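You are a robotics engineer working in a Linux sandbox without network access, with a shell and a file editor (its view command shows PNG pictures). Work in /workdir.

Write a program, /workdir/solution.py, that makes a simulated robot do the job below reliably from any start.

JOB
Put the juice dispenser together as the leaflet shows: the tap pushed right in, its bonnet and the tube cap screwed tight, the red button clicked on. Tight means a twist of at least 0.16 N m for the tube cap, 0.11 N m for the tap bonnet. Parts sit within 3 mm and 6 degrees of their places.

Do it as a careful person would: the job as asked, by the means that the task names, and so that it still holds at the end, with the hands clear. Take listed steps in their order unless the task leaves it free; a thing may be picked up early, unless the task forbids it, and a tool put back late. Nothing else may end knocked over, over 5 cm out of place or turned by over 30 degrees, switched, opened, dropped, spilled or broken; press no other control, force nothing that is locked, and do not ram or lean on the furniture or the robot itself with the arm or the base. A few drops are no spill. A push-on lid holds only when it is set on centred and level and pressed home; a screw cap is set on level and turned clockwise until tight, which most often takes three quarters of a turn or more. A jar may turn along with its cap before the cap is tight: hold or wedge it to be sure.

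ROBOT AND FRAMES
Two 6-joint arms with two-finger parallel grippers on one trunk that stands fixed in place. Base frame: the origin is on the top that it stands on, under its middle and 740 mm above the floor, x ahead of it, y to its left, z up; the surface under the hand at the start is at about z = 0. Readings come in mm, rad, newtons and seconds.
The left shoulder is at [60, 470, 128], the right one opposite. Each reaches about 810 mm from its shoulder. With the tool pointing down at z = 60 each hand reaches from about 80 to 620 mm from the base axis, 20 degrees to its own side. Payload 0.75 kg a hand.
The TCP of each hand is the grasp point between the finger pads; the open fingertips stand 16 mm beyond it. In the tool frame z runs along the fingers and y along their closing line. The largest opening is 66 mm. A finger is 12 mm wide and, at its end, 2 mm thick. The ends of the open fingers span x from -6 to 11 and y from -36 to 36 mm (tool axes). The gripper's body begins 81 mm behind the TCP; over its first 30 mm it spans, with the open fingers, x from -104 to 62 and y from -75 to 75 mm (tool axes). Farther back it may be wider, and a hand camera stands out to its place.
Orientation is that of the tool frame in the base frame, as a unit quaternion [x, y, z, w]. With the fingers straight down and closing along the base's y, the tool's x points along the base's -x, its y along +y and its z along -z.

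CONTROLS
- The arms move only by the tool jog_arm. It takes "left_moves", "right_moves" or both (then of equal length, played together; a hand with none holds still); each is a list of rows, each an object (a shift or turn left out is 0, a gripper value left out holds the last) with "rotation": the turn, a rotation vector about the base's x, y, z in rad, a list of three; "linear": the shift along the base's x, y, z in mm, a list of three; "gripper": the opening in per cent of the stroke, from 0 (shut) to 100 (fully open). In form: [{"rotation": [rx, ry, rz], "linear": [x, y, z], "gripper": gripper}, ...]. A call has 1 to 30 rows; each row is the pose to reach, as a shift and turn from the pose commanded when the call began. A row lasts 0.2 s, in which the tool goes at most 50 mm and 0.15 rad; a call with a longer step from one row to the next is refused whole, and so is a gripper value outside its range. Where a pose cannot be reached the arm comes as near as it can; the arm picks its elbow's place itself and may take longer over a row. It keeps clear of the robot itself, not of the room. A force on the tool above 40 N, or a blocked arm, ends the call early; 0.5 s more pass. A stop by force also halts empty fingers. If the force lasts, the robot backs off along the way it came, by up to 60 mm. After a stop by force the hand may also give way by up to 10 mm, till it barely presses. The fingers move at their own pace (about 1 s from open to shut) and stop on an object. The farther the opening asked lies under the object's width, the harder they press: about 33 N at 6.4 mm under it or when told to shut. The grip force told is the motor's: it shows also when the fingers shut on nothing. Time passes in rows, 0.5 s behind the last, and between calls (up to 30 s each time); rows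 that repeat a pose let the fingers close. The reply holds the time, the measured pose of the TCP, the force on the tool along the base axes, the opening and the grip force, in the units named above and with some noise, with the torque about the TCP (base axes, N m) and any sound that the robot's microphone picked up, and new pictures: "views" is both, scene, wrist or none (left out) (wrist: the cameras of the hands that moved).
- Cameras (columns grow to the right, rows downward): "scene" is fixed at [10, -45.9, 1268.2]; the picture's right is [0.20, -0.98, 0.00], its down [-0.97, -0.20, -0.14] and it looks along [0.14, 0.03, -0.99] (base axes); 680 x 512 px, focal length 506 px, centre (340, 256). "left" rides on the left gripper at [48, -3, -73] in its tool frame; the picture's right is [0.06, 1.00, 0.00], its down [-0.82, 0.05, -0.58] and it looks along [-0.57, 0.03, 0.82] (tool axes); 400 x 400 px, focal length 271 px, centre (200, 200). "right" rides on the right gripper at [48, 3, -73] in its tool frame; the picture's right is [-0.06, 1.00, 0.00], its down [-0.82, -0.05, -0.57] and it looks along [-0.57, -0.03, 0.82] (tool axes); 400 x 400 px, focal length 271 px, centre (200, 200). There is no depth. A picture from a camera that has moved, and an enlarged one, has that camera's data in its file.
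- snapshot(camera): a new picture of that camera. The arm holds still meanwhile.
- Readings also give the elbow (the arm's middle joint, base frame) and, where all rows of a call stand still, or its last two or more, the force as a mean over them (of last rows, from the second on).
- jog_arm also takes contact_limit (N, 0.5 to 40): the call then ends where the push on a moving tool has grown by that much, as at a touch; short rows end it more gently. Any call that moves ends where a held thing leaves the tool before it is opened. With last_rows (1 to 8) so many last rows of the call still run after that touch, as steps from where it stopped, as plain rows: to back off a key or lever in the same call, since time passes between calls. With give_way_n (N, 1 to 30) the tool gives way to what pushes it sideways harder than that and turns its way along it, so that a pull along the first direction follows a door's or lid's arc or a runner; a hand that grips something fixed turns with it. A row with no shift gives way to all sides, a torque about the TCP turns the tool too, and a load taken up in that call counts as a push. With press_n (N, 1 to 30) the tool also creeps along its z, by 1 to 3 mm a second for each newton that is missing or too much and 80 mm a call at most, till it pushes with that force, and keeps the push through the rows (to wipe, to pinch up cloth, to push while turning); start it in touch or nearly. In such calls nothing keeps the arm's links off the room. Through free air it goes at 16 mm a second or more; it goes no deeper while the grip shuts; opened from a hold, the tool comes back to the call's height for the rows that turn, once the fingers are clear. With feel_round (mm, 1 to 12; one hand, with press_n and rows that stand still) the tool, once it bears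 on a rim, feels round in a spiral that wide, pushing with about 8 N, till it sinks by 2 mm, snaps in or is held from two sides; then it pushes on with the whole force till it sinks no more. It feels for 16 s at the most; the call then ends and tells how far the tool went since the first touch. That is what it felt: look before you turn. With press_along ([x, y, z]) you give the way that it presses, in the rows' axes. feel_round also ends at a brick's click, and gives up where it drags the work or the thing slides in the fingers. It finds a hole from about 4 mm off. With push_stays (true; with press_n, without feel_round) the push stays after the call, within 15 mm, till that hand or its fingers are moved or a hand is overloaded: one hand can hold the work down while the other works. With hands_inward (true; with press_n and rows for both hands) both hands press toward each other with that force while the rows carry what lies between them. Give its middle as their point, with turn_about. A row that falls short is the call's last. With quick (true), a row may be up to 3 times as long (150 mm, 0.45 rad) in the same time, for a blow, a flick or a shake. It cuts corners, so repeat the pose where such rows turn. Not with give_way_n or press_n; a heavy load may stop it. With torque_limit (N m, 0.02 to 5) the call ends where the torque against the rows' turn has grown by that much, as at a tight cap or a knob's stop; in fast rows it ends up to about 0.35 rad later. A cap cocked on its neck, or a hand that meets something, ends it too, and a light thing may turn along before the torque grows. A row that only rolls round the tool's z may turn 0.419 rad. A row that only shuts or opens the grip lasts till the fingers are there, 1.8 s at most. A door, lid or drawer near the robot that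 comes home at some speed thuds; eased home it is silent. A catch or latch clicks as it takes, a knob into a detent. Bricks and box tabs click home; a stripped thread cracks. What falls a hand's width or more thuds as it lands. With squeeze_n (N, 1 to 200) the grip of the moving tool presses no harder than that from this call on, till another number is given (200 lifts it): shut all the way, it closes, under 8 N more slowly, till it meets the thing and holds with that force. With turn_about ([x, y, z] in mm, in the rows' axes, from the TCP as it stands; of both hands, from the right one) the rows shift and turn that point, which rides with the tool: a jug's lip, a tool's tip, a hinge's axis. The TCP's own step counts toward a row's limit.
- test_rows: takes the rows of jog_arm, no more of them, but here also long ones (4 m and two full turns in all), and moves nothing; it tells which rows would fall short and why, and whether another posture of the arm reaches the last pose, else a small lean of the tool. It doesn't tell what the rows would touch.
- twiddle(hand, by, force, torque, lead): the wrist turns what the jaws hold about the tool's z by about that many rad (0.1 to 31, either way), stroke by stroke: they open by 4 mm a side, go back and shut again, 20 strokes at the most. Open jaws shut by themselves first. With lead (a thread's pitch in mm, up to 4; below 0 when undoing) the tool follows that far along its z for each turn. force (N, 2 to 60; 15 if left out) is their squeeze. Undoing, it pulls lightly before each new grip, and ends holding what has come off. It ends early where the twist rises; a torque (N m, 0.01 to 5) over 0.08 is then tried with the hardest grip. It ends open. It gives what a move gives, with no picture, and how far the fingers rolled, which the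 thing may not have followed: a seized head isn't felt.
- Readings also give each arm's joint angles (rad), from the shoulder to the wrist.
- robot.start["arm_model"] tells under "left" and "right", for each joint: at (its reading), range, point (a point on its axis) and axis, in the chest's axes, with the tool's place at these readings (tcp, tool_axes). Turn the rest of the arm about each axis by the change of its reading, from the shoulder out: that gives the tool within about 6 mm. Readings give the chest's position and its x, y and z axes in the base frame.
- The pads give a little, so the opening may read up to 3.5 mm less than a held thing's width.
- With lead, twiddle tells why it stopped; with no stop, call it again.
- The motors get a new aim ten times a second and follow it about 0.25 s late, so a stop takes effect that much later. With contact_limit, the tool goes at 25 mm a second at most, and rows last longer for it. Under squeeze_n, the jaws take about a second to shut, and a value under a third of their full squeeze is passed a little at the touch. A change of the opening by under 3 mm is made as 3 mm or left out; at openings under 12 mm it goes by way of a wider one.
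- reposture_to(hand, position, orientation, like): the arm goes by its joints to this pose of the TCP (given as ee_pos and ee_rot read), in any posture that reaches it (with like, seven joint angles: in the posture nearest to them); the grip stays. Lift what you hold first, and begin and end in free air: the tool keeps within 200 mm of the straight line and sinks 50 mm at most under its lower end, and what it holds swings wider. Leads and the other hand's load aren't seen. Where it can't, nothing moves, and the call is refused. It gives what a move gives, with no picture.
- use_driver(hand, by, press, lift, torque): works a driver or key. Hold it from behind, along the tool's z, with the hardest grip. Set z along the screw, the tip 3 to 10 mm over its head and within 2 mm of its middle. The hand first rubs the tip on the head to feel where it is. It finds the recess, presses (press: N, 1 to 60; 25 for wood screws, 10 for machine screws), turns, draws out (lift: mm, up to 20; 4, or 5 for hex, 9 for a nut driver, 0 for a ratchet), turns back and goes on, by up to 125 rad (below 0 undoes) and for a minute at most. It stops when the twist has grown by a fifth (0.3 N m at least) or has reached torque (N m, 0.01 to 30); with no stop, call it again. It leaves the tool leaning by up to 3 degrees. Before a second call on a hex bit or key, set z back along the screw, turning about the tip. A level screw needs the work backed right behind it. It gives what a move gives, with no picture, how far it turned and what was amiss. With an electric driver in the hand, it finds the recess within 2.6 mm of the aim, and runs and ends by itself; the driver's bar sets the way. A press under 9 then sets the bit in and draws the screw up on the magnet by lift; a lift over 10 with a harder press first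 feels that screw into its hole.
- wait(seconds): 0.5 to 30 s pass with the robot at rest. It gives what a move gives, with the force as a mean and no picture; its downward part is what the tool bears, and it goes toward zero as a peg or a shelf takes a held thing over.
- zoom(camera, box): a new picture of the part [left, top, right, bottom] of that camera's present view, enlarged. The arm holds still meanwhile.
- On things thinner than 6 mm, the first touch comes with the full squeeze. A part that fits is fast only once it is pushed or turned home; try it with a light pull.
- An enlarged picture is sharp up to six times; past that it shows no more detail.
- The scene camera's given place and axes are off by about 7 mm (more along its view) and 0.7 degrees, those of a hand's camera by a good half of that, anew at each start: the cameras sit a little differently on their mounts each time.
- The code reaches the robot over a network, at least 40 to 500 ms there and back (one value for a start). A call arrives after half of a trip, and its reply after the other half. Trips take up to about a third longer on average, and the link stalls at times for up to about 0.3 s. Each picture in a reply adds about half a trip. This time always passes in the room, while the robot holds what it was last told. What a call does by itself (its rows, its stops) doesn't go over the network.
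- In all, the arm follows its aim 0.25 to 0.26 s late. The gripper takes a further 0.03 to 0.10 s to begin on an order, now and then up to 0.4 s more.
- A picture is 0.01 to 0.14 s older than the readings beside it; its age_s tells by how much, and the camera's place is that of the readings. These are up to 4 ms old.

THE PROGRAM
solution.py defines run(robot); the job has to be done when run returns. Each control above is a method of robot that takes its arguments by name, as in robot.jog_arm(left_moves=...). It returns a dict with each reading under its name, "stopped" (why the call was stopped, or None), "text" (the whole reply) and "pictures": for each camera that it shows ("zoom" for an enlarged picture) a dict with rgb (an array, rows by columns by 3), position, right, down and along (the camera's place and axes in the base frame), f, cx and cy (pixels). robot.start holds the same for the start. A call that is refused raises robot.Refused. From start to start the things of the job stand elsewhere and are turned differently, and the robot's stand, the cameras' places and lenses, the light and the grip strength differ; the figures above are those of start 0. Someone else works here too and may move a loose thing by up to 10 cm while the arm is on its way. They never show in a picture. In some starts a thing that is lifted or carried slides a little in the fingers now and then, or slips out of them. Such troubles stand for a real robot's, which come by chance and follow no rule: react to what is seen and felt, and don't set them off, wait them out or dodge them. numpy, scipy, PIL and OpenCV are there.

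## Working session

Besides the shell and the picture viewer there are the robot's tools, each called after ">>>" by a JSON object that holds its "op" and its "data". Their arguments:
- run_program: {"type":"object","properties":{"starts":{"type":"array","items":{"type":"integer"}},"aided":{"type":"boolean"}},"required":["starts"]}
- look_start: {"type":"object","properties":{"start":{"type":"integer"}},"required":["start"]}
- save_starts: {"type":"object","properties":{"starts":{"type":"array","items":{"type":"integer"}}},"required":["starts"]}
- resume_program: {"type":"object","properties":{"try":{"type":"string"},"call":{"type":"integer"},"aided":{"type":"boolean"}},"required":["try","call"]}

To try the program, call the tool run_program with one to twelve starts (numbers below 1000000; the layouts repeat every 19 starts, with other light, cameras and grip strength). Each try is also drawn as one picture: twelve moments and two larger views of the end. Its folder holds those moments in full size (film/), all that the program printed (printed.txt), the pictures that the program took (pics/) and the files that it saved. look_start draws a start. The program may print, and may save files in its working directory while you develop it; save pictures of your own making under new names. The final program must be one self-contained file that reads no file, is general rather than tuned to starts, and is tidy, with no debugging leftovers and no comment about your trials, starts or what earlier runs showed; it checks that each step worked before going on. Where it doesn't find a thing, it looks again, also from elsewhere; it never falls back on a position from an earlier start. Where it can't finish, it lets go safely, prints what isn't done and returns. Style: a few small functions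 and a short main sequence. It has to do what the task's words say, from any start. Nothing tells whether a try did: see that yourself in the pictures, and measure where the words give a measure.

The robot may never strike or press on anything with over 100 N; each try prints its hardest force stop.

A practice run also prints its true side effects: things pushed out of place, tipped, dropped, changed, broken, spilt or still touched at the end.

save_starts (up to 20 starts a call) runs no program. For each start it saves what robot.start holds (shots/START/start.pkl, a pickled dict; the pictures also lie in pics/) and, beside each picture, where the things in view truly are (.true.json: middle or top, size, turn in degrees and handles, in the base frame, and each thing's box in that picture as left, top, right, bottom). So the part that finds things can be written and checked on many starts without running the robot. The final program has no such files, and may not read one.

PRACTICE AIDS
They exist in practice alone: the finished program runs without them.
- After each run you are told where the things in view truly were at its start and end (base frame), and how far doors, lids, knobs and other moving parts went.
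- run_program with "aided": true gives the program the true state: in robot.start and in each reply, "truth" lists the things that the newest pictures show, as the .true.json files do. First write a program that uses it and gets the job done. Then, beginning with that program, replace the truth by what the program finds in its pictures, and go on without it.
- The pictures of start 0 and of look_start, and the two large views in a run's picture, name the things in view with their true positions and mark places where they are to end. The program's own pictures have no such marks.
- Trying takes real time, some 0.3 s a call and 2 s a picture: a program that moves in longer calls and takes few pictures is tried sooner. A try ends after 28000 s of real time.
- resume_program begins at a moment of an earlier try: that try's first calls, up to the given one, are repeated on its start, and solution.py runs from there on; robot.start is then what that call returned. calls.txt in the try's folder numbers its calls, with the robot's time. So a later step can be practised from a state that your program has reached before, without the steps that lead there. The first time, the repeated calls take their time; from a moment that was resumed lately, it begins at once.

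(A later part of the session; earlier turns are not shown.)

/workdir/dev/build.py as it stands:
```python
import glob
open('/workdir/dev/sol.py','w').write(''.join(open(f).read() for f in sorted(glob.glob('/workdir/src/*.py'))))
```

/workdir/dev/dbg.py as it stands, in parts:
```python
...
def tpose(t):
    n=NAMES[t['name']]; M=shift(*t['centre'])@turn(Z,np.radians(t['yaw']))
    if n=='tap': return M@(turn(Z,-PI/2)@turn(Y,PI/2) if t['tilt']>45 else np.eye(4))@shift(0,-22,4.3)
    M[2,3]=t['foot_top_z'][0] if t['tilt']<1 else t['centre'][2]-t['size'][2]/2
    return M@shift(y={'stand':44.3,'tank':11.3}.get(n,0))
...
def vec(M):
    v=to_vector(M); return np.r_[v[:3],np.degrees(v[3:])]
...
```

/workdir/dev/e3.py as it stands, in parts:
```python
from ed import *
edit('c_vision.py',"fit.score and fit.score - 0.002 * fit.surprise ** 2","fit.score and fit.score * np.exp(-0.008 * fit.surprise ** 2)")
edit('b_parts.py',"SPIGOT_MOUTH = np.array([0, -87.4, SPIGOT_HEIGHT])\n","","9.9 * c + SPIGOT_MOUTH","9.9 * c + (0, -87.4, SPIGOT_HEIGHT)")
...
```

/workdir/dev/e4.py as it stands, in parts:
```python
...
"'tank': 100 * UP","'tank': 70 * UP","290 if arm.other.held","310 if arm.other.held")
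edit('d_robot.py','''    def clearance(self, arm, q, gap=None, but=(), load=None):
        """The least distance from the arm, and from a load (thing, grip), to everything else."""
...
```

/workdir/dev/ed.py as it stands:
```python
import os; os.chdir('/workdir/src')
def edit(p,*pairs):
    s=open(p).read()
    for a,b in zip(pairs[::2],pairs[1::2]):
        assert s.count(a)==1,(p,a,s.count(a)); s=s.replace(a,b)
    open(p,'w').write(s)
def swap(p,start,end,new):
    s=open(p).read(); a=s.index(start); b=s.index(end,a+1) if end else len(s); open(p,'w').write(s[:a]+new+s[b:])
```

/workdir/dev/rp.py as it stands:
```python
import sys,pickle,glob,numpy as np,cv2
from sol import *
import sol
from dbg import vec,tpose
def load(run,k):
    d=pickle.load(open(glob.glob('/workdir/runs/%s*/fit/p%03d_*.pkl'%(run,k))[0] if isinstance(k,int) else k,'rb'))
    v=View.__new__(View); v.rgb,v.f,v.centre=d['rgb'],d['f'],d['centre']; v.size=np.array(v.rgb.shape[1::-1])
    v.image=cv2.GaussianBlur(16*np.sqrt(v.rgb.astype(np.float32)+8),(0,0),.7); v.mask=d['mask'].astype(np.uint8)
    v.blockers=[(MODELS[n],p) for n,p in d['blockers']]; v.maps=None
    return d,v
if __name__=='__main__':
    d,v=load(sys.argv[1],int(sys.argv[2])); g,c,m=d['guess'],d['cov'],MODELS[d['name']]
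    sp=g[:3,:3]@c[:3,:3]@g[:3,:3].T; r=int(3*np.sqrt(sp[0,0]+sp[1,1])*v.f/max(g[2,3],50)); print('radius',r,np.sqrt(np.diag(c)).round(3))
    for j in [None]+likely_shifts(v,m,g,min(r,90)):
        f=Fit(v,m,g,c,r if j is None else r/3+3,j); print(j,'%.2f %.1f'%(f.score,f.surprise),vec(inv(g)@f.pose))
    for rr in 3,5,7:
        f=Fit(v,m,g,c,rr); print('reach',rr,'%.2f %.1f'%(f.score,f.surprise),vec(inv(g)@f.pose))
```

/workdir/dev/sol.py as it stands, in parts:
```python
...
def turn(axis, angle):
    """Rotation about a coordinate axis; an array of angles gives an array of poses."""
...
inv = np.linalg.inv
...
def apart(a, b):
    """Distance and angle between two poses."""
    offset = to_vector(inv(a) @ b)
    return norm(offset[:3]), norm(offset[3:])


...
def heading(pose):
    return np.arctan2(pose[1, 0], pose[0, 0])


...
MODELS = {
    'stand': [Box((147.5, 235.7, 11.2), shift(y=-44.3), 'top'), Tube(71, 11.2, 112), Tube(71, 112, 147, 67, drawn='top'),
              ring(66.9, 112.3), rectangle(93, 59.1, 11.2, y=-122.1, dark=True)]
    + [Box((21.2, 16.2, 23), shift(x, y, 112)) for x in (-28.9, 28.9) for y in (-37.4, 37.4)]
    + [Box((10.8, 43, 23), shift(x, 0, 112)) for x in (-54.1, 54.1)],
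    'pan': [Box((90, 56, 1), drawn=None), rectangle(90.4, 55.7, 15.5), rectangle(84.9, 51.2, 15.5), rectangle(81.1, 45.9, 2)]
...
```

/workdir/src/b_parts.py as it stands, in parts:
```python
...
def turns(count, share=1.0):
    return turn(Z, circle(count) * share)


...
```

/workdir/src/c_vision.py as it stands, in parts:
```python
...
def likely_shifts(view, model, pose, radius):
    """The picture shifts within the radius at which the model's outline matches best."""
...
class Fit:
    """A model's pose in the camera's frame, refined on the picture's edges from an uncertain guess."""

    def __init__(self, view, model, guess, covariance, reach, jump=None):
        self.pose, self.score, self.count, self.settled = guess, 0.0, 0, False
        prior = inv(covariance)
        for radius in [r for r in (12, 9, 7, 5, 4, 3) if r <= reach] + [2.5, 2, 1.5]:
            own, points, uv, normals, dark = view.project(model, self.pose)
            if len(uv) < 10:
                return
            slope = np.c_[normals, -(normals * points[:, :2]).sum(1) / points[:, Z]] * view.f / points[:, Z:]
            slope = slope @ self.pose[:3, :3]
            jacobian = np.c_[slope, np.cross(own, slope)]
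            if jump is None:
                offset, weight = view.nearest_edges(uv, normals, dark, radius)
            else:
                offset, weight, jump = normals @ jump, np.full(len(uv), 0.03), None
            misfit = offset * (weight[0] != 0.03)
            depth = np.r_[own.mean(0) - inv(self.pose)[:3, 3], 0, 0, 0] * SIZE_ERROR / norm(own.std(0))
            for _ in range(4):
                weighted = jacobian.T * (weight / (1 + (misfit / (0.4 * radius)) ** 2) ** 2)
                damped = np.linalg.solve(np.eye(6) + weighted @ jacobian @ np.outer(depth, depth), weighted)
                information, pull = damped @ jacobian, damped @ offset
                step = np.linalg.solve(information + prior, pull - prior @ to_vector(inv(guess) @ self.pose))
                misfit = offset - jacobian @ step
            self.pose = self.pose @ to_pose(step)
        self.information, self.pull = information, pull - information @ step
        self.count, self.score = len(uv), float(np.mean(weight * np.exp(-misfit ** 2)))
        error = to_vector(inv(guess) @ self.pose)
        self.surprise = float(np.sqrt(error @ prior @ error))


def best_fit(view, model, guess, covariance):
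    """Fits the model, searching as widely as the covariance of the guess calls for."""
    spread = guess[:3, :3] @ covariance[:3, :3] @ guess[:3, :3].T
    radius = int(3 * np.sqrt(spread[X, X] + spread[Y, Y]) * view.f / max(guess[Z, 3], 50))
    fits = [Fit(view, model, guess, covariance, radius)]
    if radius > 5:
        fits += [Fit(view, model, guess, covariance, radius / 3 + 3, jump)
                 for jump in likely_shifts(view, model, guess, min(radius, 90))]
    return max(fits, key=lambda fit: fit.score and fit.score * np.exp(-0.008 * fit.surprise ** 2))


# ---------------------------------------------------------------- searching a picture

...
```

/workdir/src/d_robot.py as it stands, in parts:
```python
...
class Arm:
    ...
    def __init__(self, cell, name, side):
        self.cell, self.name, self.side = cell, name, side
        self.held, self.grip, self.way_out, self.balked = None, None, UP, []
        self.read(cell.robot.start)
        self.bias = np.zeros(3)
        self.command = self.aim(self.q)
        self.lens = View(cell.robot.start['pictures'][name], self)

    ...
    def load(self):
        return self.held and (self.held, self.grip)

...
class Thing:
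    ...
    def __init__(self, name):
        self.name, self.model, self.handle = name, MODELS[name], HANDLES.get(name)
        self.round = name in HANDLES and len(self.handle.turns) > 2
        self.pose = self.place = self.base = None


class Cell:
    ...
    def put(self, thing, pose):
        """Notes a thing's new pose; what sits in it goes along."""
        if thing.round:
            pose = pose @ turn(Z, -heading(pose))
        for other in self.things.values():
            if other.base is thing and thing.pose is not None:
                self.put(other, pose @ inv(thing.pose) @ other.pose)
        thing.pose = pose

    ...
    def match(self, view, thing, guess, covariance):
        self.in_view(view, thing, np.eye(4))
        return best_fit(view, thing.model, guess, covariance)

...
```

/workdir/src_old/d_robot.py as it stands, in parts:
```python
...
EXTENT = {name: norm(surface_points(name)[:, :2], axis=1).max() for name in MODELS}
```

```bash
cd /workdir/dev; ./lg 078_start78 "=== STEP 12" "XXXX" all | awk 'NR<400' | cut -c1-170 | grep -n "" | sed -n '1,30p'; echo ...;  ./lg 078_start78 "=== STEP 12" "XXXX" | cut -c1-170 | head -80
```

```text
1:=== STEP 12 screw the cap tight #876 t1771
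2:> straddle left cap #876 t1771
3: . #877 t1776 jog_ l 17 g61 [203.6 77.3 307.2] F [-3. 8. -6.] M [-0.18, -0.07, 0.03] gap 61.2 lead 451 
4: . follow err [1.6 -1.2 2.3] bias [2.4 -0.2 2.4]
5: . #878 snapshot left
6: fit 183 rest ok l tube score 0.78 n 59 sur 1.2 moved [-1.1 1.2 0.2 -0.4 -0.5 -0. ] vs truth [1.8 0.6 1.1 -0.1 0.1 0. ]
7: fit 184 rest ok l cap score 0.71 n 114 sur 0.7 moved [0. 1.1 -0.4 -0.5 0. 0. ] vs truth [1.4 1.9 0.2 -0.2 -0.3 0. ]
8: . #879 t1778 jog_ l 2 g61 [205. 59.3 296.4] F [-2. 8. -6.] M [-0.09, -0.06, 0.01] gap 61.2 lead 25 
9: . follow err [-1.6 1.5 -2.1] bias [1.5 0.5 1.4]
10: . #880 snapshot left
11: fit 185 rest ok l tube score 0.61 n 44 sur 1.0 moved [-1.1 1. -0.4 0.3 0.4 -0. ] vs truth [1.8 0.4 0.6 0.9 -0.6 0. ]
12: fit 186 rest ok l cap score 0.65 n 124 sur 1.4 moved [-2.3 1.3 0.1 -0.7 -0. -0. ] vs truth [1.1 1.6 -0.1 0.7 -0.4 0. ]
13: . #881 t1781 jog_ l 1 [205.7 57.7 292.8] F [3. -5. 4.] M [0.14, 0.06, -0.01] gap 61.2 lead 11 
14: . #882 t1782 jog_ l 1 [204.3 57.7 284.7] F [4. -11. 4.] M [0.18, 0.08, 0.01] gap 61.2 lead 15 
15: . #883 t1783 jog_ l 1 [202.6 59.2 288.4] F [2. -7. 2.] M [-0.08, -0.03, 0.01] gap 61.2 lead 11 
16: . #884 t1784 jog_ l 1 [202.2 60.8 289.1] F [1. -3. -2.] M [-0.18, -0.1, 0.04] gap 61.2 lead 16 
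17: . settle 4 [0.9 -0.2 2.8 -0.8 -0.1 -0.1]
18: . #885 t1786 jog_ l 4 [202.6 59.8 274.4] F [5. -10. 5.] M [0.24, 0.05, -0.01] gap 61.2 lead 34 
19: . follow err [0.5 0.8 0.4] bias [1.7 0.9 1.6]
20:> regrip left cap #885 t1786
21: . #886 t1787 jog_ l 1 [203.4 59.8 273.9] F [2. -2. 1.] M [-0.07, 0.03, -0.01] gap 61.2 lead 16 
22: . #887 t1789 jog_ l 1 g58 [203.4 59.9 273.9] F [1. -1. -1.] M [-0.19, -0.1, 0.03] gap 58.1 lead 12 
23: . #888 t1796 jog_ l 30 [203.3 61.4 272.1] F [3. -10. 5.] M [0.21, 0.02, 0.01] gap 58.1 lead 14 
24: . follow err [-0.1 -0.8 -0.3] bias [1.7 0.6 1.4]
25: . settle 0 [-0.1 -0.8 -0.3 0.5 -0.4 0.3]
26: . #889 t1798 jog_ l 1 g0 [203.5 61.5 272.2] F [2. -5. 1.] M [-0.08, 0.03, -0.04] gap 47.1 lead 15 
27: . #890 t1799 jog_ l 3 [203.6 61.4 272.2] F [2. -8. 4.] M [0.21, 0.11, -0.02] gap 47.1 lead 15 
28: . #891 t1801 jog_ l 3 [203.2 61.1 272.1] F [2. -8. 7.] M [0.08, 0.17, -0.03] gap 47.1 lead 13 
29: . #892 t1803 jog_ l 5 [203. 61.2 272. ] F [2. -3. 5.] M [-0.07, 0.0, 0.07] gap 47.1 lead 11 
30: . #893 t1805 jog_ l 5 [202.5 61.7 271.7] F [-1. 2. -0.] M [-0.24, -0.07, 0.08] gap 47.1 lead 10 
...
=== STEP 12 screw the cap tight #876 t1771
> straddle left cap #876 t1771
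 fit 183 rest ok l tube score 0.78 n 59 sur 1.2 moved [-1.1 1.2 0.2 -0.4 -0.5 -0. ] vs truth [1.8 0.6 1.1 -0.1 0.1 0. ]
 fit 184 rest ok l cap score 0.71 n 114 sur 0.7 moved [0. 1.1 -0.4 -0.5 0. 0. ] vs truth [1.4 1.9 0.2 -0.2 -0.3 0. ]
 fit 185 rest ok l tube score 0.61 n 44 sur 1.0 moved [-1.1 1. -0.4 0.3 0.4 -0. ] vs truth [1.8 0.4 0.6 0.9 -0.6 0. ]
 fit 186 rest ok l cap score 0.65 n 124 sur 1.4 moved [-2.3 1.3 0.1 -0.7 -0. -0. ] vs truth [1.1 1.6 -0.1 0.7 -0.4 0. ]
> regrip left cap #885 t1786
> regrip left cap #904 t1826
> regrip left cap #929 t1877
> wedge left cap #949 t1923
-> regrip left cap #949 t1923
-> tighten left #965 t1952
-< tighten False
< wedge False
> wedge left cap #1022 t2037
-> regrip left cap #1022 t2037
-> tighten left #1038 t2062
-< tighten True
< wedge True
> leave left cap #1062 t2098
-> is_seated left cap #1065 t2102
 fit 187 rest FAIL l tube score 0.31 n 93 sur 1.3 moved [0.8 1.2 0. 0.6 -0.6 0. ] vs truth [17.7 10.6 -2.1 -0.2 -0.9 20. ]
 fit 188 rest FAIL l cap score 0.14 n 133 sur 4.4 moved [7.4 -0.6 4.1 0.2 1.9 0. ] vs truth [40.9 19.6 4.6 2.8 -0.9 20. ]
 fit 189 rest ok l tube score 0.56 n 111 sur 2.8 moved [-2.7 0.6 1.5 -0.9 -1.6 -0.1] vs truth [14.4 10.1 -0.5 -1.2 0.6 20. ]
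 fit 190 rest FAIL l cap score 0.20 n 131 sur 1.1 moved [0.2 1.2 -1.4 -0.9 -0.9 -0. ] vs truth [33.6 21.5 -0.8 0. 0.3 20. ]
 fit 191 rest FAIL l tube score 0.34 n 92 sur 0.9 moved [0.7 -0.6 -0.4 0.2 -0.2 0. ] vs truth [16.1 9.2 -1.4 -1.4 0.4 20. ]
 fit 192 rest FAIL l cap score 0.21 n 139 sur 2.4 moved [1.9 3.6 -1.8 1.4 0.8 -0. ] vs truth [35.3 23.9 -1.2 1.6 -2. 20. ]
 misfit [4.5 -1.5 2.4]
 TRUTH cap [172.0, 38.0, 255.0] yaw -171.0 tilt 20 [236.0, 273.0] in seat [8.7 -17.4 -3. 0. 0. -89. ]
-< is_seated False
```

```bash
cd /workdir/dev; ./lg 078_start78 "=== STEP 12" "XXXX" all | grep -E "#(949|9[5-9][0-9]|10[0-6][0-9]) " | sed 's/jog_ l//; s/t[0-9]* //' | cut -c1-110 | grep -v "wait r"
```

```text
 . #949  5 [202.9 61.4 264.6] F [-1. 1. 12.] M [0.12, -0.15, 0.1] gap 46.7 lead 3 
> wedge lefcap #949 t1923
-> regrip lefcap #949 t1923
 . #950  3 [202.9 61.4 264.8] F [1. -4. 4.] M [0.16, -0.11, 0.03] gap 46.7 lead 3 
 . #951  1 g58 [203.8 60.6 264.4] F [4. -8. 4.] M [0.16, 0.11, -0.06] gap 57.8 lead 12 
 . #952  29 [203.8 61.7 266.2] F [-3. 4. -4.] M [0.08, -0.02, 0.01] gap 57.8 lead 10 
 . #953  1 [203.8 61.7 266.7] F [-2. 8. -5.] M [-0.17, -0.08, 0.0] gap 57.8 lead 9 
 . #954  1 [203.5 60.9 267.3] F [-2. 7. -4.] M [-0.04, -0.03, -0.04] gap 57.8 lead 8 
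 . #955  1 g0 [203.2 60.7 267.4] F [-3. 8. -0.] M [-0.02, 0.0, 0.0] gap 47.5 lead 8 
 . #956  3 [203. 60.6 267.5] F [-0. 4. -0.] M [0.2, -0.07, 0.0] gap 47.5 lead 8 
 . #957  3 [203.6 60.1 267.4] F [2. -2. 8.] M [0.38, -0.02, -0.01] gap 47.5 lead 6 
 . #958  3 [203.9 59.8 267.4] F [2. -3. 13.] M [0.38, -0.1, 0.0] gap 47.5 lead 4 
 . #959  3 [202. 65.3 267.7] F [2. -6. 12.] M [0.25, 0.02, -0.01] gap 47.5 lead 7 
 . #960  3 [200. 71.8 268.4] F [2. -6. 12.] M [0.19, -0.08, 0.01] gap 47.5 lead 7 
 . #961  3 [197.2 76.6 268.4] F [2. -6. 11.] M [0.09, 0.02, -0.02] gap 47.5 lead 5 
 . #962  3 [195.3 81. 268.5] F [2. -6. 11.] M [0.16, -0.08, 0.01] gap 47.5 lead 5 
 . #963  3 [194.4 83.2 268.3] F [2. -5. 9.] M [0.09, 0.03, -0.01] gap 47.5 lead 4 
 . #964  3 [193.4 86.1 268.3] F [2. -5. 11.] M [0.19, -0.17, 0.03] gap 47.5 lead 3 
 . #965  3 [192.5 88.3 267.8] F [2. -5. 11.] M [0.24, -0.06, -0.01] gap 47.5 lead 3 
-> tighten lef#965 t1952
 . #966  3 [192.9 88.5 267.8] F [1. -1. 8.] M [0.06, -0.12, 0.13] gap 47.5 lead 3 
 . #967  3 [192.9 88.8 267.7] F [-1. -0. 9.] M [0.11, -0.07, 0.17] gap 47.5 lead 2 
 . #968  3 [193. 88.8 267.7] F [-2. 5. 5.] M [-0.14, -0.01, 0.16] gap 47.5 lead 1 
 . #969  3 [193.6 88.8 267.8] F [-2. 5. 7.] M [-0.06, -0.13, 0.23] gap 47.5 lead 1 
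 . #970 wait l 0 [193.7 88.8 267.8] F [-1. 2. 10.] M [0.22, -0.01, 0.16] gap 47.5 lead 1 {'seconds': 0.5}
 . #971 wait l 0 [193.7 88.8 267.8] F [0. 3. 10.] M [0.23, -0.03, 0.15] gap 47.5 lead 1 {'seconds': 0.5}
 . #972 wait l 0 [193.7 88.7 267.7] F [-1. 2. 10.] M [0.21, -0.03, 0.12] gap 47.5 lead 1 {'seconds': 0.5}
 . #973  3 [194.1 87.6 267.6] F [-1. 4. 7.] M [-0.14, -0.09, 0.25] gap 47.5 lead 1 
 . #974 wait l 0 [194.1 87.6 267.5] F [-1. 4. 8.] M [-0.08, -0.08, 0.16] gap 47.5 lead 1 {'seconds': 0.5}
 . #975 wait l 0 [194.1 87.6 267.5] F [-1. 5. 7.] M [-0.07, -0.07, 0.15] gap 47.5 lead 1 {'seconds': 0.5}
 . #976 wait l 0 [194.1 87.6 267.5] F [-1. 4. 8.] M [-0.1, -0.1, 0.14] gap 47.5 lead 1 {'seconds': 0.5}
 . #977  3 [194.4 87.7 267.5] F [-1. 3. 8.] M [-0.04, -0.05, 0.29] gap 47.5 lead 1 
 . #978 wait l 0 [194.4 87.7 267.5] F [-1. 2. 9.] M [-0.04, -0.04, 0.22] gap 47.5 lead 2 {'seconds': 0.5}
 . #979 wait l 0 [194.4 87.7 267.6] F [0. 2. 9.] M [-0.06, -0.07, 0.24] gap 47.5 lead 2 {'seconds': 0.5}
 . #980 wait l 0 [194.4 87.7 267.6] F [-0. 2. 9.] M [-0.03, -0.06, 0.17] gap 47.5 lead 2 {'seconds': 0.5}
 . #981  3 [194.4 87.9 267.4] F [-2. 4. 9.] M [-0.24, -0.11, 0.32] gap 47.5 lead 2 
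 . #982 wait l 0 [194.4 87.9 267.4] F [0. 2. 12.] M [0.13, -0.02, 0.22] gap 47.5 lead 3 {'seconds': 0.5}
 . #983 wait l 0 [194.4 87.9 267.4] F [2. 2. 12.] M [0.14, -0.02, 0.19] gap 47.5 lead 3 {'seconds': 0.5}
 . #984 wait l 0 [194.4 87.9 267.4] F [0. 2. 11.] M [0.12, -0.03, 0.14] gap 47.5 lead 3 {'seconds': 0.5}
 . #985  3 [194.5 88.4 267.6] F [-0. 3. 7.] M [-0.27, -0.06, 0.31] gap 47.5 lead 3 
 . #986 wait l 0 [194.5 88.5 267.6] F [0. 4. 7.] M [-0.24, -0.09, 0.25] gap 47.5 lead 3 {'seconds': 0.5}
 . #987 wait l 0 [194.5 88.5 267.6] F [0. 4. 8.] M [-0.24, -0.08, 0.19] gap 47.5 lead 3 {'seconds': 0.5}
 . #988 wait l 0 [194.5 88.5 267.6] F [-1. 4. 8.] M [-0.24, -0.11, 0.17] gap 47.5 lead 3 {'seconds': 0.5}
 . #989  3 [194.8 88.3 267.7] F [1. -1. 13.] M [0.23, 0.02, 0.32] gap 47.5 lead 4 
 . #990 wait l 0 [194.8 88.1 267.7] F [1. -1. 12.] M [0.25, 0.05, 0.2] gap 47.5 lead 4 {'seconds': 0.5}
 . #991 wait l 0 [194.8 88.1 267.8] F [1. -1. 13.] M [0.24, 0.02, 0.14] gap 47.5 lead 4 {'seconds': 0.5}
 . #992 wait l 0 [194.8 88. 267.7] F [1. -1. 12.] M [0.22, 0.03, 0.1] gap 47.5 lead 4 {'seconds': 0.5}
 . #993  3 [194.8 88. 267.8] F [-0. 2. 9.] M [-0.09, -0.09, 0.33] gap 47.5 lead 4 
 . #994 wait l 0 [194.7 88. 267.7] F [0. 3. 9.] M [-0.08, -0.11, 0.26] gap 47.5 lead 5 {'seconds': 0.5}
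 . #995 wait l 0 [194.7 88. 267.7] F [1. 2. 9.] M [-0.11, -0.09, 0.18] gap 47.5 lead 5 {'seconds': 0.5}
 . #996 wait l 0 [194.7 88. 267.7] F [1. 2. 10.] M [-0.09, -0.13, 0.16] gap 47.5 lead 5 {'seconds': 0.5}
 . #997  3 [195. 88. 267.7] F [2. -2. 14.] M [0.25, -0.09, 0.38] gap 47.5 lead 5 
 . #998 wait l 0 [195. 87.9 267.7] F [2. -3. 15.] M [0.25, -0.1, 0.27] gap 47.5 lead 6 {'seconds': 0.5}
 . #999 wait l 0 [195. 87.9 267.7] F [2. -2. 14.] M [0.22, -0.11, 0.17] gap 47.5 lead 6 {'seconds': 0.5}
 . #1000 wait l 0 [195. 87.9 267.6] F [2. -4. 14.] M [0.23, -0.12, 0.13] gap 47.5 lead 6 {'seconds': 0.5}
 . #1001  3 [194.9 88.1 267.3] F [-1. 3. 9.] M [-0.23, -0.29, 0.42] gap 47.5 lead 6 
 . #1002 wait l 0 [195. 88.1 267.3] F [1. 1. 9.] M [-0.08, -0.37, 0.28] gap 47.5 lead 6 {'seconds': 0.5}
 . #1003 wait l 0 [195. 88.1 267.3] F [1. 1. 8.] M [-0.08, -0.36, 0.23] gap 47.5 lead 6 {'seconds': 0.5}
 . #1004 wait l 0 [195. 88.1 267.3] F [2. 0. 8.] M [-0.05, -0.4, 0.11] gap 47.5 lead 6 {'seconds': 0.5}
 . #1005  3 [195. 87.4 267.1] F [2. -1. 15.] M [0.24, -0.16, 0.27] gap 47.5 lead 6 
 . #1006 wait l 0 [195. 87.3 267.1] F [2. -2. 15.] M [0.25, -0.2, 0.21] gap 47.5 lead 7 {'seconds': 0.5}
 . #1007 wait l 0 [194.9 87.3 267.1] F [2. -2. 13.] M [0.17, -0.22, 0.08] gap 47.5 lead 7 {'seconds': 0.5}
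 . #1008 wait l 0 [194.9 87.2 267.1] F [2. -2. 14.] M [0.16, -0.18, 0.04] gap 47.5 lead 7 {'seconds': 0.5}
 . #1009  3 [194.9 87.2 267.1] F [1. -0. 12.] M [-0.19, -0.34, 0.16] gap 47.5 lead 7 
 . #1010  3 [195. 87.3 267.1] F [2. -1. 12.] M [-0.2, -0.36, 0.24] gap 47.5 lead 8 
 . #1011  3 [195. 87.3 267.1] F [4. -2. 12.] M [-0.22, -0.37, 0.4] gap 47.5 lead 8 
 . #1012 wait l 0 [195. 87.3 267.1] F [3. -2. 13.] M [-0.19, -0.39, 0.29] gap 47.5 lead 9 {'seconds': 0.5}
 . #1013 wait l 0 [194.9 87.3 267.1] F [3. -2. 13.] M [-0.17, -0.4, 0.24] gap 47.5 lead 9 {'seconds': 0.5}
 . #1014 wait l 0 [194.9 87.2 267.1] F [2. -2. 13.] M [-0.2, -0.42, 0.21] gap 47.5 lead 9 {'seconds': 0.5}
 . #1015  3 [194.7 87.1 267.2] F [2. 0. 2.] M [0.01, 0.19, -0.09] gap 47.5 lead 9 
 . #1016  3 [194.5 86.3 267.6] F [-2. 5. 0.] M [-0.13, -0.12, 0.03] gap 47.5 lead 11 
 . #1017  3 [195.8 84.2 267.9] F [-2. 6. -1.] M [-0.09, -0.17, 0.05] gap 47.5 lead 9 
 . #1018  3 [196.4 81.9 267.8] F [-1. 4. -0.] M [-0.12, -0.16, 0.0] gap 47.5 lead 8 
 . #1019  3 [198. 77.6 267.7] F [-2. 6. 1.] M [-0.06, -0.15, 0.05] gap 47.5 lead 7 
 . #1020  3 [199.3 73.6 267.4] F [-2. 6. 2.] M [-0.12, -0.12, 0.01] gap 47.5 lead 6 
 . #1021  3 [201.5 65.7 267.1] F [-2. 5. 5.] M [-0.07, -0.11, 0.03] gap 47.5 lead 8 
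 . #1022  3 [203.6 60. 266.2] F [-2. 5. 5.] M [-0.21, -0.18, 0.04] gap 47.5 lead 7 
> wedge lefcap #1022 t2037
-> regrip lefcap #1022 t2037
 . #1023  2 [203.3 59.9 266.4] F [-2. 4. -0.] M [-0.1, 0.1, -0.01] gap 47.5 lead 1 
 . #1024  1 g58 [203.7 59.8 266.4] F [-0. 0. -1.] M [0.15, 0.09, -0.03] gap 57.4 lead 12 
 . #1025  12 [202.6 59.7 266.9] F [1. -4. 4.] M [0.14, 0.1, -0.02] gap 57.4 lead 11 
 . #1026  1 [202.6 59.7 266.9] F [2. -4. 4.] M [0.15, 0.13, -0.04] gap 57.4 lead 9 
 . #1027  1 [202.6 59.7 266.9] F [0. -1. 2.] M [0.09, 0.07, -0.03] gap 57.4 lead 9 
 . #1028  1 g0 [202.6 60. 266.9] F [1. -4. 4.] M [0.2, 0.04, 0.0] gap 47.9 lead 9 
 . #1029  3 [203.1 59.7 266.8] F [1. -6. 11.] M [0.3, -0.01, 0.01] gap 47.9 lead 9 
 . #1030  3 [203.1 59.8 266.8] F [-0. 1. 4.] M [-0.14, -0.21, 0.01] gap 47.9 lead 7 
 . #1031  3 [203.1 59.8 266.8] F [0. -3. 8.] M [0.11, -0.18, 0.05] gap 47.9 lead 7 
 . #1032  3 [201.8 66.4 267.4] F [3. -7. 11.] M [0.22, 0.01, 0.0] gap 47.9 lead 7 
 . #1033  3 [199.4 73.1 267.9] F [3. -7. 11.] M [0.14, 0.09, -0.04] gap 47.9 lead 7 
 . #1034  3 [197.4 77.2 268. ] F [4. -7. 10.] M [0.07, 0.06, -0.03] gap 47.9 lead 5 
 . #1035  3 [195.9 81.5 267.8] F [3. -6. 10.] M [0.17, 0.0, -0.02] gap 47.9 lead 5 
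 . #1036  3 [195. 83. 267.5] F [3. -6. 10.] M [0.06, 0.1, -0.03] gap 47.9 lead 4 
 . #1037  3 [194. 85.6 267.5] F [1. -7. 10.] M [0.1, -0.03, 0.05] gap 47.9 lead 4 
 . #1038  3 [193.4 87.2 267.5] F [3. -6. 11.] M [0.12, 0.0, 0.06] gap 47.9 lead 3 
-> tighten lef#1038 t2062
 . #1039  3 [193.3 89. 267.2] F [2. -4. 11.] M [0.14, 0.03, 0.25] gap 47.5 lead 3 
 . #1040 wait l 0 [193.3 89. 267.3] F [1. -3. 11.] M [0.09, -0.02, 0.19] gap 47.5 lead 2 {'seconds': 0.5}
 . #1041 wait l 0 [193.3 89. 267.3] F [2. -3. 9.] M [0.11, 0.02, 0.15] gap 47.5 lead 2 {'seconds': 0.5}
 . #1042 wait l 0 [193.3 89. 267.3] F [2. -4. 11.] M [0.12, 0.0, 0.11] gap 47.5 lead 2 {'seconds': 0.5}
 . #1043  3 [193.5 89.6 266.9] F [-2. 2. 4.] M [-0.11, 0.04, 0.21] gap 47.1 lead 2 
 . #1044 wait l 0 [193.6 89.6 266.9] F [-1. 2. 5.] M [-0.14, 0.04, 0.14] gap 47.1 lead 2 {'seconds': 0.5}
 . #1045 wait l 0 [193.6 89.6 266.9] F [-1. 2. 5.] M [-0.11, 0.02, 0.11] gap 47.1 lead 2 {'seconds': 0.5}
 . #1046 wait l 0 [193.6 89.6 266.9] F [-0. 3. 4.] M [-0.09, 0.0, 0.1] gap 47.1 lead 2 {'seconds': 0.5}
 . #1047  3 [193.9 89.4 267. ] F [0. 2. 8.] M [0.18, 0.14, 0.33] gap 47.1 lead 2 
 . #1048 wait l 0 [194. 89.3 266.9] F [-0. 1. 8.] M [0.25, 0.08, 0.25] gap 47.1 lead 0 {'seconds': 0.5}
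 . #1049 wait l 0 [194. 89.3 266.9] F [-1. 1. 8.] M [0.21, 0.08, 0.17] gap 47.1 lead 0 {'seconds': 0.5}
 . #1050 wait l 0 [194. 89.2 267. ] F [0. -2. 9.] M [0.22, 0.09, 0.12] gap 47.1 lead 0 {'seconds': 0.5}
 . #1051  3 [194.3 89.5 266.8] F [-1. 3. 7.] M [0.07, 0.1, 0.45] gap 47.1 lead 1 
 . #1052 wait l 0 [194.3 89.4 266.8] F [0. 3. 7.] M [0.05, 0.08, 0.27] gap 47.1 lead 1 {'seconds': 0.5}
 . #1053 wait l 0 [194.4 89.5 266.8] F [-0. 2. 6.] M [0.13, -0.13, 0.2] gap 47.1 lead 1 {'seconds': 0.5}
 . #1054 wait l 0 [194.4 89.4 266.8] F [0. 3. 6.] M [0.09, -0.14, 0.12] gap 47.1 lead 1 {'seconds': 0.5}
 . #1055  2 [194.3 89.8 267.1] F [0. 3. -8.] M [-0.3, -0.07, -0.01] gap 47.1 lead 2 
 . #1056  3 [194.6 87.8 267.4] F [-2. 7. -0.] M [-0.03, -0.11, 0.03] gap 47.1 lead 11 
 . #1057  3 [196.1 84.5 268. ] F [-2. 7. -0.] M [-0.06, -0.1, 0.02] gap 47.1 lead 9 
 . #1058  3 [196.9 82.3 267.6] F [-2. 6. -0.] M [-0.04, -0.21, 0.02] gap 47.1 lead 7 
 . #1059  3 [198.7 77.5 267.1] F [-2. 6. 1.] M [-0.06, -0.24, 0.04] gap 47.1 lead 8 
 . #1060  3 [200.2 73.3 267.1] F [-1. 5. 3.] M [-0.08, -0.25, 0.0] gap 47.1 lead 6 
 . #1061  3 [202. 66.4 266.3] F [-1. 6. 3.] M [0.0, -0.33, -0.01] gap 47.1 lead 8 
 . #1062  3 [203.6 60.8 265.9] F [-2. 7. 6.] M [-0.09, -0.35, 0.03] gap 47.1 lead 7 
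> leave lefcap #1062 t2098
 . #1063  2 [202.6 60.5 266.1] F [-1. 4. -4.] M [-0.23, -0.02, 0.01] gap 46.7 lead 1 
 . #1064  1 g58 [202.2 61.7 266.1] F [-3. 6. -6.] M [-0.18, -0.09, 0.01] gap 57.8 lead 12 
 . #1065  4 [200.3 62.1 290.7] F [-3. 9. -6.] M [-0.19, -0.02, 0.0] gap 58.1 lead 14 
-> is_seated lefcap #1065 t2102
 . #1066  4 g66 [171.6 83.8 363.6] F [0. -1. -2.] M [-0.11, 0.04, -0.05] gap 66.1 lead 72 
 . #1067 zoom left
 . #1068  30 g66 [259.9 142.4 358.6] F [6. -3. 3.] M [0.16, 0.04, -0.12] gap 66.1 lead 101 
 . #1069  5 g66 [276. 154.6 371.4] F [5. -4. 3.] M [0.15, 0.0, -0.15] gap 66.1 lead 21 
```

```bash
cd /workdir/dev; ./lg 078_start82 "=== STEP 11" "=== STEP 12" all | sed 's/jog_ //; s/ t[0-9]* / /; s/M \[.*\] gap/gap/' | cut -c1-150 | sed -n '22,100p'
```

```text
 [0.15, 0.68, 0.47, 0.24, 0.21, 0.16]
> insert right #886 t1675
 . #887 r 20 [252.6 52.6 305.4] F [-5. -9. -5.] gap 47.1 lead 319 
 . follow err [-1.1 0.9 -0.4] bias [-0.1 -0.3 2.8]
 . #888 r 2 [253.5 52.7 305.3] F [-3. -4. -3.] gap 47.1 lead 14 
 . follow err [-2. 0.8 -0.3] bias [-1.1 0.1 2.6]
 . #889 r 6 [249.8 3.6 305.5] F [5. 8. 5.] gap 47.1 lead 50 
 . follow err [1.7 -2. -0.9] bias [-0.3 -0.9 2.1]
 . #890 snapshot right
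 fit 186 held ok r cap score 0.66 n 68 sur 0.4 moved [-0.3 0. -0.1 0. -0.3 0. ] vs truth [5.1 -2. -0.3 0.9 -0.6 1. ]
 [0.53, 0.66, 0.52, 0.23, 0.23, 0.19]
 fit 187 rest ok r tube score 0.78 n 66 sur 1.0 moved [0.1 0.9 0.6 -0.6 0.7 -0. ] vs truth [3.5 -2.4 1.1 0.8 0.3 0. ]
 . #891 r 8 [253.4 51. 288.4] F [-4. -9. -6.] gap 47.1 lead 63 
 . follow err [-1.5 2.3 1.5] bias [-1. 0.2 2.8]
 . #892 r 6 [251.3 2.5 291.9] F [5. 9. 4.] gap 47.1 lead 50 
 . follow err [0.7 -1.2 -1.6] bias [-0.7 -0.5 1.9]
 . #893 snapshot right
 fit 188 held ok r cap score 0.65 n 66 sur 0.9 moved [0.3 0.6 -0.1 0. -0. 0. ] vs truth [5.1 -1.4 -0. 1.3 -0.4 1. ]
 [0.46, 0.65, 0.46, 0.24, 0.24, 0.17]
 fit 189 rest ok r tube score 0.70 n 95 sur 0.4 moved [-0.1 0.5 -0.1 0.1 0. 0. ] vs truth [3.4 -2.1 1. 0.8 0.2 0. ]
-> enter right #893 t1690
 . #894 r 6 [251.5 51.7 289.5] F [-4. -8. -5.] gap 47.1 lead 57 
 . follow err [-0.3 1.7 0.4] bias [-0.7 0.3 2. ]
 . #895 r 2 [252.1 53.4 285.1] F [-0. -1. 1.] gap 47.1 lead 16 
 . follow err [-0.9 -0.1 0.8] bias [-1.2 0.3 2.4]
 . #896 r 1 [252.3 53.4 278.5] F [3. 3. 4.] gap 47.1 lead 14 
 . #897 r 1 [250.7 54.1 278.6] F [-5. -8. -5.] gap 47.1 lead 11 
 . #898 r 1 [250.8 54.7 278.5] F [-2. -4. -4.] gap 47.1 lead 13 
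 . #899 r 1 [250.3 53.9 278.2] F [-3. -4. -4.] gap 47.1 lead 15 
 . #900 r 1 [250.2 53.3 280.6] F [-3. -6. -4.] gap 47.1 lead 14 
 . #901 r 1 [250.2 53.2 281.9] F [-4. -7. -5.] gap 47.1 lead 15 
 . #902 r 1 [250.2 53.2 281.9] F [-4. -8. -6.] gap 47.1 lead 15 
 . #903 r 1 [250.7 53. 282.3] F [-3. -4. -2.] gap 47.1 lead 14 
 . settle 8 [0.5 0.4 -1.4 0.4 -0.3 -0.1]
 . #904 r 1 [251.8 54.3 282.2] F [1. 2. 3.] gap 47.1 lead 14 
 . #905 r 1 [252.3 55. 276.8] F [3. 7. 9.] gap 47.1 lead 16 
 . #906 r 1 [251.7 53.2 276.7] F [5. 8. 9.] gap 47.1 lead 12 
-< enter False
 . #907 r 2 [250.9 54.8 277.4] F [2. 3. 2.] gap 47.1 lead 9 
 . #908 r 3 [250.6 53.1 290.4] F [-5. -9. -6.] gap 47.1 lead 4 
 . follow err [0.6 0.2 -0.5] bias [-0.9 0.4 2.1]
 . #909 r 6 [249.7 2. 289.6] F [6. 8. 4.] gap 47.1 lead 52 
 . follow err [1.5 -0.7 0.5] bias [-0.2 0. 2.2]
 . #910 snapshot right
 fit 190 held ok r cap score 0.67 n 67 sur 0.9 moved [-0.3 -0.6 0. 0. 0. 0. ] vs truth [4.8 -1.7 -0.3 1.3 -0.2 1. ]
 [0.51, 0.67, 0.51, 0.23, 0.22, 0.17]
 fit 191 rest ok r tube score 0.69 n 100 sur 1.1 moved [0. 1.3 0.7 -0.4 0.6 -0. ] vs truth [3.4 -2. 1.2 0.7 0.1 0. ]
-> enter right #910 t1711
 . #911 r 6 [252.9 52.3 290. ] F [-4. -9. -6.] gap 47.1 lead 56 
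 . follow err [-1.2 0.7 0.1] bias [-0.7 0.4 2.3]
 . #912 r 2 [254.2 54.4 282.4] F [2. 3. 4.] gap 47.1 lead 20 
 . follow err [-2. -0.6 3.7] bias [-1.7 0. 4.1]
 . #913 r 1 [252.9 54.8 278.8] F [3. 6. 4.] gap 47.1 lead 14 
 . #914 r 1 [252.5 55. 278.2] F [2. 4. 2.] gap 47.1 lead 14 
 . #915 r 1 [252.2 54.3 277.7] F [-1. -1. -2.] gap 47.1 lead 16 
 . #916 r 1 [251.4 53.5 280.1] F [-3. -5. -5.] gap 47.1 lead 16 
 . #917 r 1 [251.5 53.5 281.6] F [-3. -6. -5.] gap 47.1 lead 17 
 . #918 r 1 [251.5 53.4 282.1] F [-3. -6. -5.] gap 47.1 lead 17 
 . #919 r 1 [252.6 53. 284.3] F [-4. -7. -6.] gap 47.1 lead 15 
 . #920 r 1 [252.6 53.1 284.4] F [0. -1. 1.] gap 47.1 lead 14 
 . #921 r 1 [253.1 53.8 282. ] F [3. 3. 3.] gap 47.1 lead 14 
 . #922 r 1 [252.4 54.4 281.1] F [3. 4. 5.] gap 47.1 lead 13 
 . settle 10 [-0.4 -0.6 0.1 0.1 -0.1 0.2]
 . #923 r 1 [252.6 54.8 276.6] F [4. 8. 8.] gap 47.1 lead 17 
 . #924 r 1 [252.4 54.2 276.7] F [5. 8. 9.] gap 47.1 lead 14 
 . #925 r 1 [251.7 53.4 276.7] F [4. 6. 10.] gap 47.1 lead 11 
-< enter False
 . #926 r 2 [250.5 54.5 277.4] F [3. 7. 4.] gap 47.1 lead 7 
 . #927 r 3 [250.1 52.9 290.7] F [-5. -8. -6.] gap 47.1 lead 5 
 . follow err [1.6 0.1 -0.6] bias [-1. 0.1 3.8]
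 . #928 r 6 [250.5 2.1 292.3] F [6. 8. 4.] gap 47.1 lead 51 
 . follow err [1.2 -1.1 -2.1] bias [-0.4 -0.5 2.6]
 . #929 snapshot right
 fit 192 held ok r cap score 0.63 n 68 sur 0.4 moved [0.2 -0.2 0.1 -0. -0. -0. ] vs truth [4.5 -1.9 -0.4 1.2 -0.3 1. ]
 [0.59, 0.63, 0.49, 0.25, 0.22, 0.19]
 fit 193 rest ok r tube score 0.69 n 96 sur 0.9 moved [0.1 0.9 0.5 -0.5 0.6 -0. ] vs truth [3.5 -2.4 1. 0.7 0.2 0. ]
-> enter right #929 t1734
 . #930 r 6 [253.2 52.1 289.6] F [-5. -9. -5.] gap 47.1 lead 58 
 . follow err [-1.2 1.2 0.2] bias [-1. 0.1 2.7]
```

```bash
cd /workdir/dev; cat > e1.py <<'EOF'
from ed import *
edit('c_vision.py',
"""    def __init__(self, view, model, guess, covariance, reach, jump=None):
        self.pose, self.score, self.count, self.settled = guess, 0.0, 0, False
""","""    def __init__(self, view, model, guess, covariance, start, reach, jump=None):
        self.pose, self.score, self.count, self.surprise, self.settled = start, 0.0, 0, 0.0, False
""",
"""        self.surprise = float(np.sqrt(error @ prior @ error))
""","""        self.surprise = float(np.sqrt(error @ prior @ error))

    def merit(self):
        return self.score * np.exp(-0.008 * self.surprise ** 2)
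""")
swap('c_vision.py','def best_fit(','# ---------------------------------------------------------------- searching a picture',
'''def best_fit(view, model, guess, covariance, lever):
    """Fits the model, searching as widely as the covariance of the guess calls for; its turn shows at the lever's end."""
    scatter, scale = guess[:3, :3] @ covariance[:3, :3] @ guess[:3, :3].T, view.f / max(guess[Z, 3], 50)
    radius = int(3 * np.sqrt(scatter[X, X] + scatter[Y, Y]) * scale)
    fits = [Fit(view, model, guess, covariance, guess, radius)]
    if radius > 5:
        fits += [Fit(view, model, guess, covariance, guess, radius / 3 + 3, jump)
                 for jump in likely_shifts(view, model, guess, min(radius, 90))]
    start, swing = max(fits, key=Fit.merit).pose, 3 * np.sqrt(covariance[5, 5])
    for yaw in np.linspace(0, swing, min(int(swing * lever * scale / 12), 8) + 1)[1:]:
        fits += [Fit(view, model, guess, covariance, start @ turn(Z, sign * yaw), 7) for sign in (-1, 1)]
    return max(fits, key=Fit.merit)


''')
edit('d_robot.py',"return best_fit(view, thing.model, guess, covariance)","return best_fit(view, thing.model, guess, covariance, 0 if thing.round else EXTENT[thing.name])",
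"""        if thing.round:
            pose = pose @ turn(Z, -heading(pose))
""","""        if thing.round and thing.pose is not None:
            pose = pose @ turn(Z, -heading(inv(thing.pose) @ pose))
""")
EOF
python3 e1.py; cd /workdir/dev; python3 build.py
cat > t26.py <<'EOF'
from rp import *
import time
np.set_printoptions(precision=1,suppress=True,linewidth=200)
n=0;t=time.time()
for f in sorted(glob.glob('/workdir/runs/%s*/fit/p*.pkl'%sys.argv[1])):
    name=f.split('_')[-1][:-4]
    if name not in('stand','tank','pan','grid','block','tap'): continue
    d,v=load('',f)
    if d['held'] or d['cov'][5,5]<.03**2: continue
    a=best_fit(v,MODELS[name],d['guess'],d['cov'],0); b=best_fit(v,MODELS[name],d['guess'],d['cov'],EXTENT[name]); n+=1
    if np.dot(apart(a.pose,b.pose),(1,57))>1.5 and d['truth']:
        T=tpose(d['truth']); e=lambda f:min((vec(inv(T@s)@d['camera']@f.pose) for s in turns(2)),key=lambda v:abs(v[5]))
        print(f[14:-4],'%.2f'%a.score,e(a),'-> %.2f'%b.score,e(b))
print(n,time.time()-t)
EOF
OMP_NUM_THREADS=1 python3 t26.py 078 & OMP_NUM_THREADS=1 python3 t26.py 077 > /tmp/o2; wait; cat /tmp/o2
```

```text
078_start78/fit/p101_tap 0.59 [-0.4 -3.4  1.   0.7  0.6 -0.4] -> 0.62 [ 0.5 -3.4  1.   0.9 -1.3 -0.8]
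078_start79/fit/p016_pan 0.12 [ 30.4  55.6 -10.4  -2.4   3.7  -3.7] -> 0.19 [31.4 54.5 -8.6 -2.8  2.3  0.1]
078_start79/fit/p017_pan 0.23 [30.5 58.5  2.6  5.4  3.8 -2.9] -> 0.23 [31.2 57.3  1.9  6.8  4.6 -4. ]
078_start79/fit/p058_stand 0.50 [1.7 4.2 0.1 0.2 0.2 3.4] -> 0.75 [ 1.6  4.4  0.1  0.3  0.2 -0. ]
078_start79/fit/p063_stand 0.49 [  3.8   2.4  -0.1  -0.    0.2 -26.9] -> 0.75 [ 3.8  2.6 -0.   0.1  0.2 -0.2]
078_start79/fit/p064_stand 0.50 [  4.2   1.7   0.4   0.2  -0.  -24.7] -> 0.72 [ 4.3  2.1  0.3  0.4 -0.1 -0.1]
078_start79/fit/p087_stand 0.26 [  4.6   3.3   0.3   0.4  -0.2 -25. ] -> 0.29 [  5.    3.4   0.2   0.4  -0.4 -20.1]
078_start79/fit/p090_stand 0.26 [  3.6   2.4   0.2   0.3  -0.  -22.1] -> 0.26 [  3.7   2.3   0.2   0.2  -0.1 -25.4]
078_start79/fit/p126_stand 0.26 [  4.6   4.6   0.6   0.9  -0.2 -23.6] -> 0.28 [  4.5   4.4   0.5   0.9  -0.1 -21.6]
078_start79/fit/p129_stand 0.26 [  4.5   4.6   0.4   1.1  -0.1 -23.9] -> 0.27 [  4.6   4.7   0.3   1.2  -0.1 -21. ]
078_start79/fit/p157_tank 0.26 [ 5.5  0.9 -0.8  1.1  0.3  2. ] -> 0.32 [ 5.3  1.  -0.8  1.1  0.4 -4.2]
078_start79/fit/p180_stand 0.24 [  4.1   3.6   0.6   0.9  -0.1 -22.4] -> 0.25 [  4.1   3.9   0.6   1.   -0.1 -27.1]
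078_start79/fit/p189_stand 0.26 [  4.4   3.9   0.5   1.2  -0.2 -25.1] -> 0.28 [  4.6   4.    0.5   1.3  -0.3 -22.5]
078_start79/fit/p207_stand 0.29 [  4.1   4.5   0.8   1.3  -0.1 -20.1] -> 0.31 [  4.6   4.5   0.6   1.4  -0.3 -18. ]
078_start79/fit/p222_stand 0.29 [  4.4   4.9   0.9   1.6   0.1 -22.9] -> 0.31 [  4.2   4.5   0.9   1.3   0.3 -29. ]
078_start79/fit/p234_stand 0.28 [  4.5   5.    1.3   1.2   0.4 -23.4] -> 0.30 [  4.3   4.2   1.    1.1   0.3 -25.2]
078_start79/fit/p240_stand 0.27 [  2.5   3.1   0.8   0.8   0.4 -23.1] -> 0.31 [  2.9   2.1   0.5   0.6   0.4 -28.6]
078_start79/fit/p250_tank 0.26 [ 3.7  2.3 -1.8  0.7  0.6 -0.4] -> 0.42 [ 2.2  3.3  0.1  0.5  0.3 -1.9]
078_start79/fit/p279_stand 0.26 [  3.3   5.    0.7   1.1   0.1 -23.4] -> 0.27 [  3.4   5.1   0.5   1.3   0.  -21.4]
078_start79/fit/p282_stand 0.36 [  4.2   3.9   1.3   1.    0.3 -20.9] -> 0.36 [  4.    3.8   1.3   1.    0.4 -25.8]
078_start79/fit/p333_stand 0.25 [  4.1   4.1   1.1   1.1   0.1 -20.1] -> 0.26 [  3.9   4.3   1.1   1.1   0.3 -23. ]
078_start79/fit/p334_tank 0.28 [ 3.5  1.7 -1.4  0.7  0.3  3.1] -> 0.31 [ 2.2  0.3 -1.4  0.3  0.4 -1.4]
078_start79/fit/p354_stand 0.45 [  4.3   3.3   0.5   0.8   0.1 -16.8] -> 0.62 [4.1 3.  0.5 0.6 0.1 0.1]
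078_start79/fit/p372_stand 0.30 [  3.4   5.5   0.7   1.2   0.  -15.8] -> 0.32 [  3.4   5.5   0.7   1.2   0.  -11.7]
078_start79/fit/p390_stand 0.31 [  3.2   5.5   0.6   1.2   0.1 -18.8] -> 0.33 [  3.2   5.6   0.8   1.2   0.4 -20.9]
078_start79/fit/p411_stand 0.31 [  4.3   4.7   1.3   1.4   0.2 -16.1] -> 0.33 [  3.9   4.    1.3   1.1   0.3 -17.3]
078_start79/fit/p418_tank 0.32 [ 3.9  1.6 -2.8  0.8  0.4  5. ] -> 0.42 [ 3.4  2.5  0.9  0.3  0.4 -1.1]
078_start79/fit/p427_tank 0.28 [ 2.6  1.1 -1.9  0.8  0.3  5.3] -> 0.30 [ 2.6  1.2 -1.9  0.8  0.4 -0.5]
078_start79/fit/p436_tank 0.31 [ 4.7  1.  -0.7  0.8  0.5  5. ] -> 0.37 [ 4.4  1.6  0.9  0.2  0.2 -0. ]
078_start79/fit/p447_stand 0.44 [  4.5   3.5   0.8   0.8   0.1 -15.3] -> 0.63 [ 4.5  3.2  0.7  0.6 -0.   0. ]
078_start79/fit/p459_stand 0.26 [  3.5   5.7   0.9   1.3  -0.  -15. ] -> 0.27 [  3.6   5.9   1.    1.4   0.  -11.7]
078_start79/fit/p465_stand 0.31 [  2.9   2.8   1.1   0.4  -0.1 -15.7] -> 0.33 [  2.9   2.7   1.1   0.4  -0.1 -11.3]
078_start79/fit/p484_tank 0.29 [-0.4  0.9 -0.6  0.3  0.6 -1.2] -> 0.31 [ 0.5  1.8 -0.3  0.3  0.4  1.3]
078_start79/fit/p501_stand 0.25 [  3.2   4.8   1.1   1.5  -0.1 -15.3] -> 0.27 [  3.3   4.8   1.1   1.5  -0.3 -10.6]
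078_start79/fit/p511_tank 0.28 [-0.4  6.2  1.9  0.5  0.3  2.1] -> 0.34 [3.8 5.5 2.9 0.4 0.4 6.1]
078_start79/fit/p520_tank 0.25 [-3.4  2.1 -4.7  1.   0.9  0.6] -> 0.28 [-3.6  2.4 -4.5  0.9  0.6  6.4]
078_start79/fit/p528_stand 0.35 [  3.9   4.9   1.2   1.    0.5 -13.7] -> 0.36 [  3.9   4.6   1.2   0.9   0.5 -15.8]
078_start79/fit/p531_stand 0.27 [  2.6   4.4   1.    1.4  -0.  -12.2] -> 0.30 [  2.6   4.4   1.    1.5  -0.  -10.7]
078_start82/fit/p063_tank 0.48 [-0.2 -3.4 -0.4 -0.1 -0.1  2.1] -> 0.48 [-0.2 -3.4 -0.4 -0.1 -0.1 -1.9]
312 206.22109031677246
077_start80/fit/p220_tap 0.37 [11.2 -3.9  2.4  1.9 -1.4  4.8] -> 0.39 [11.1 -3.7  3.   2.3 -1.5  1.3]
077_start81/fit/p070_tank 0.26 [-4.2  1.4  0.1 -0.   0.   0.1] -> 0.27 [-4.1  1.5  0.1  0.  -0.  11.8]
077_start81/fit/p101_tap 0.42 [ 2.  -3.3  0.9  0.4  1.7  4.3] -> 0.48 [ 1.9 -3.8  1.6  0.3  1.5 -1.2]
077_start81/fit/p108_stand 0.55 [ 1.  -3.5 -0.1  0.   0.1 -0.6] -> 0.57 [ 2.1 -3.3 -0.3  0.1 -0.3  0.4]
077_start81/fit/p120_tap 0.14 [  0.3 -15.1  23.2   1.5   0.7  15.9] -> 0.19 [  0.8 -15.3  22.9   1.4   1.   38.5]
077_start81/fit/p127_tap 0.18 [ -2.  -17.8  21.9   1.9   0.7  15. ] -> 0.19 [ -0.5 -17.4  22.    2.    0.5   3. ]
077_start81/fit/p128_stand 0.57 [ 1.3 -3.1 -0.2  0.   0.1 -0.6] -> 0.59 [ 2.1 -2.9 -0.3  0.1 -0.2  0.5]
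077_start81/fit/p130_tap 0.46 [ 3.5 -3.3 -0.1  2.   0.1  5.4] -> 0.51 [ 3.3 -3.1  0.1  1.9  0.1  0.5]
077_start88/fit/p140_grid 0.27 [-15.6  12.3  26.8   1.8   8.5   2.1] -> 0.28 [-18.7  10.1  29.4  -7.1  11.8  -5.4]
077_start88/fit/p141_grid 0.27 [-18.2 -13.9  25.   -0.5   7.6  -0.1] -> 0.34 [-18.9 -14.2  25.6  -2.2   9.   -1.4]
161 103.97378921508789
```

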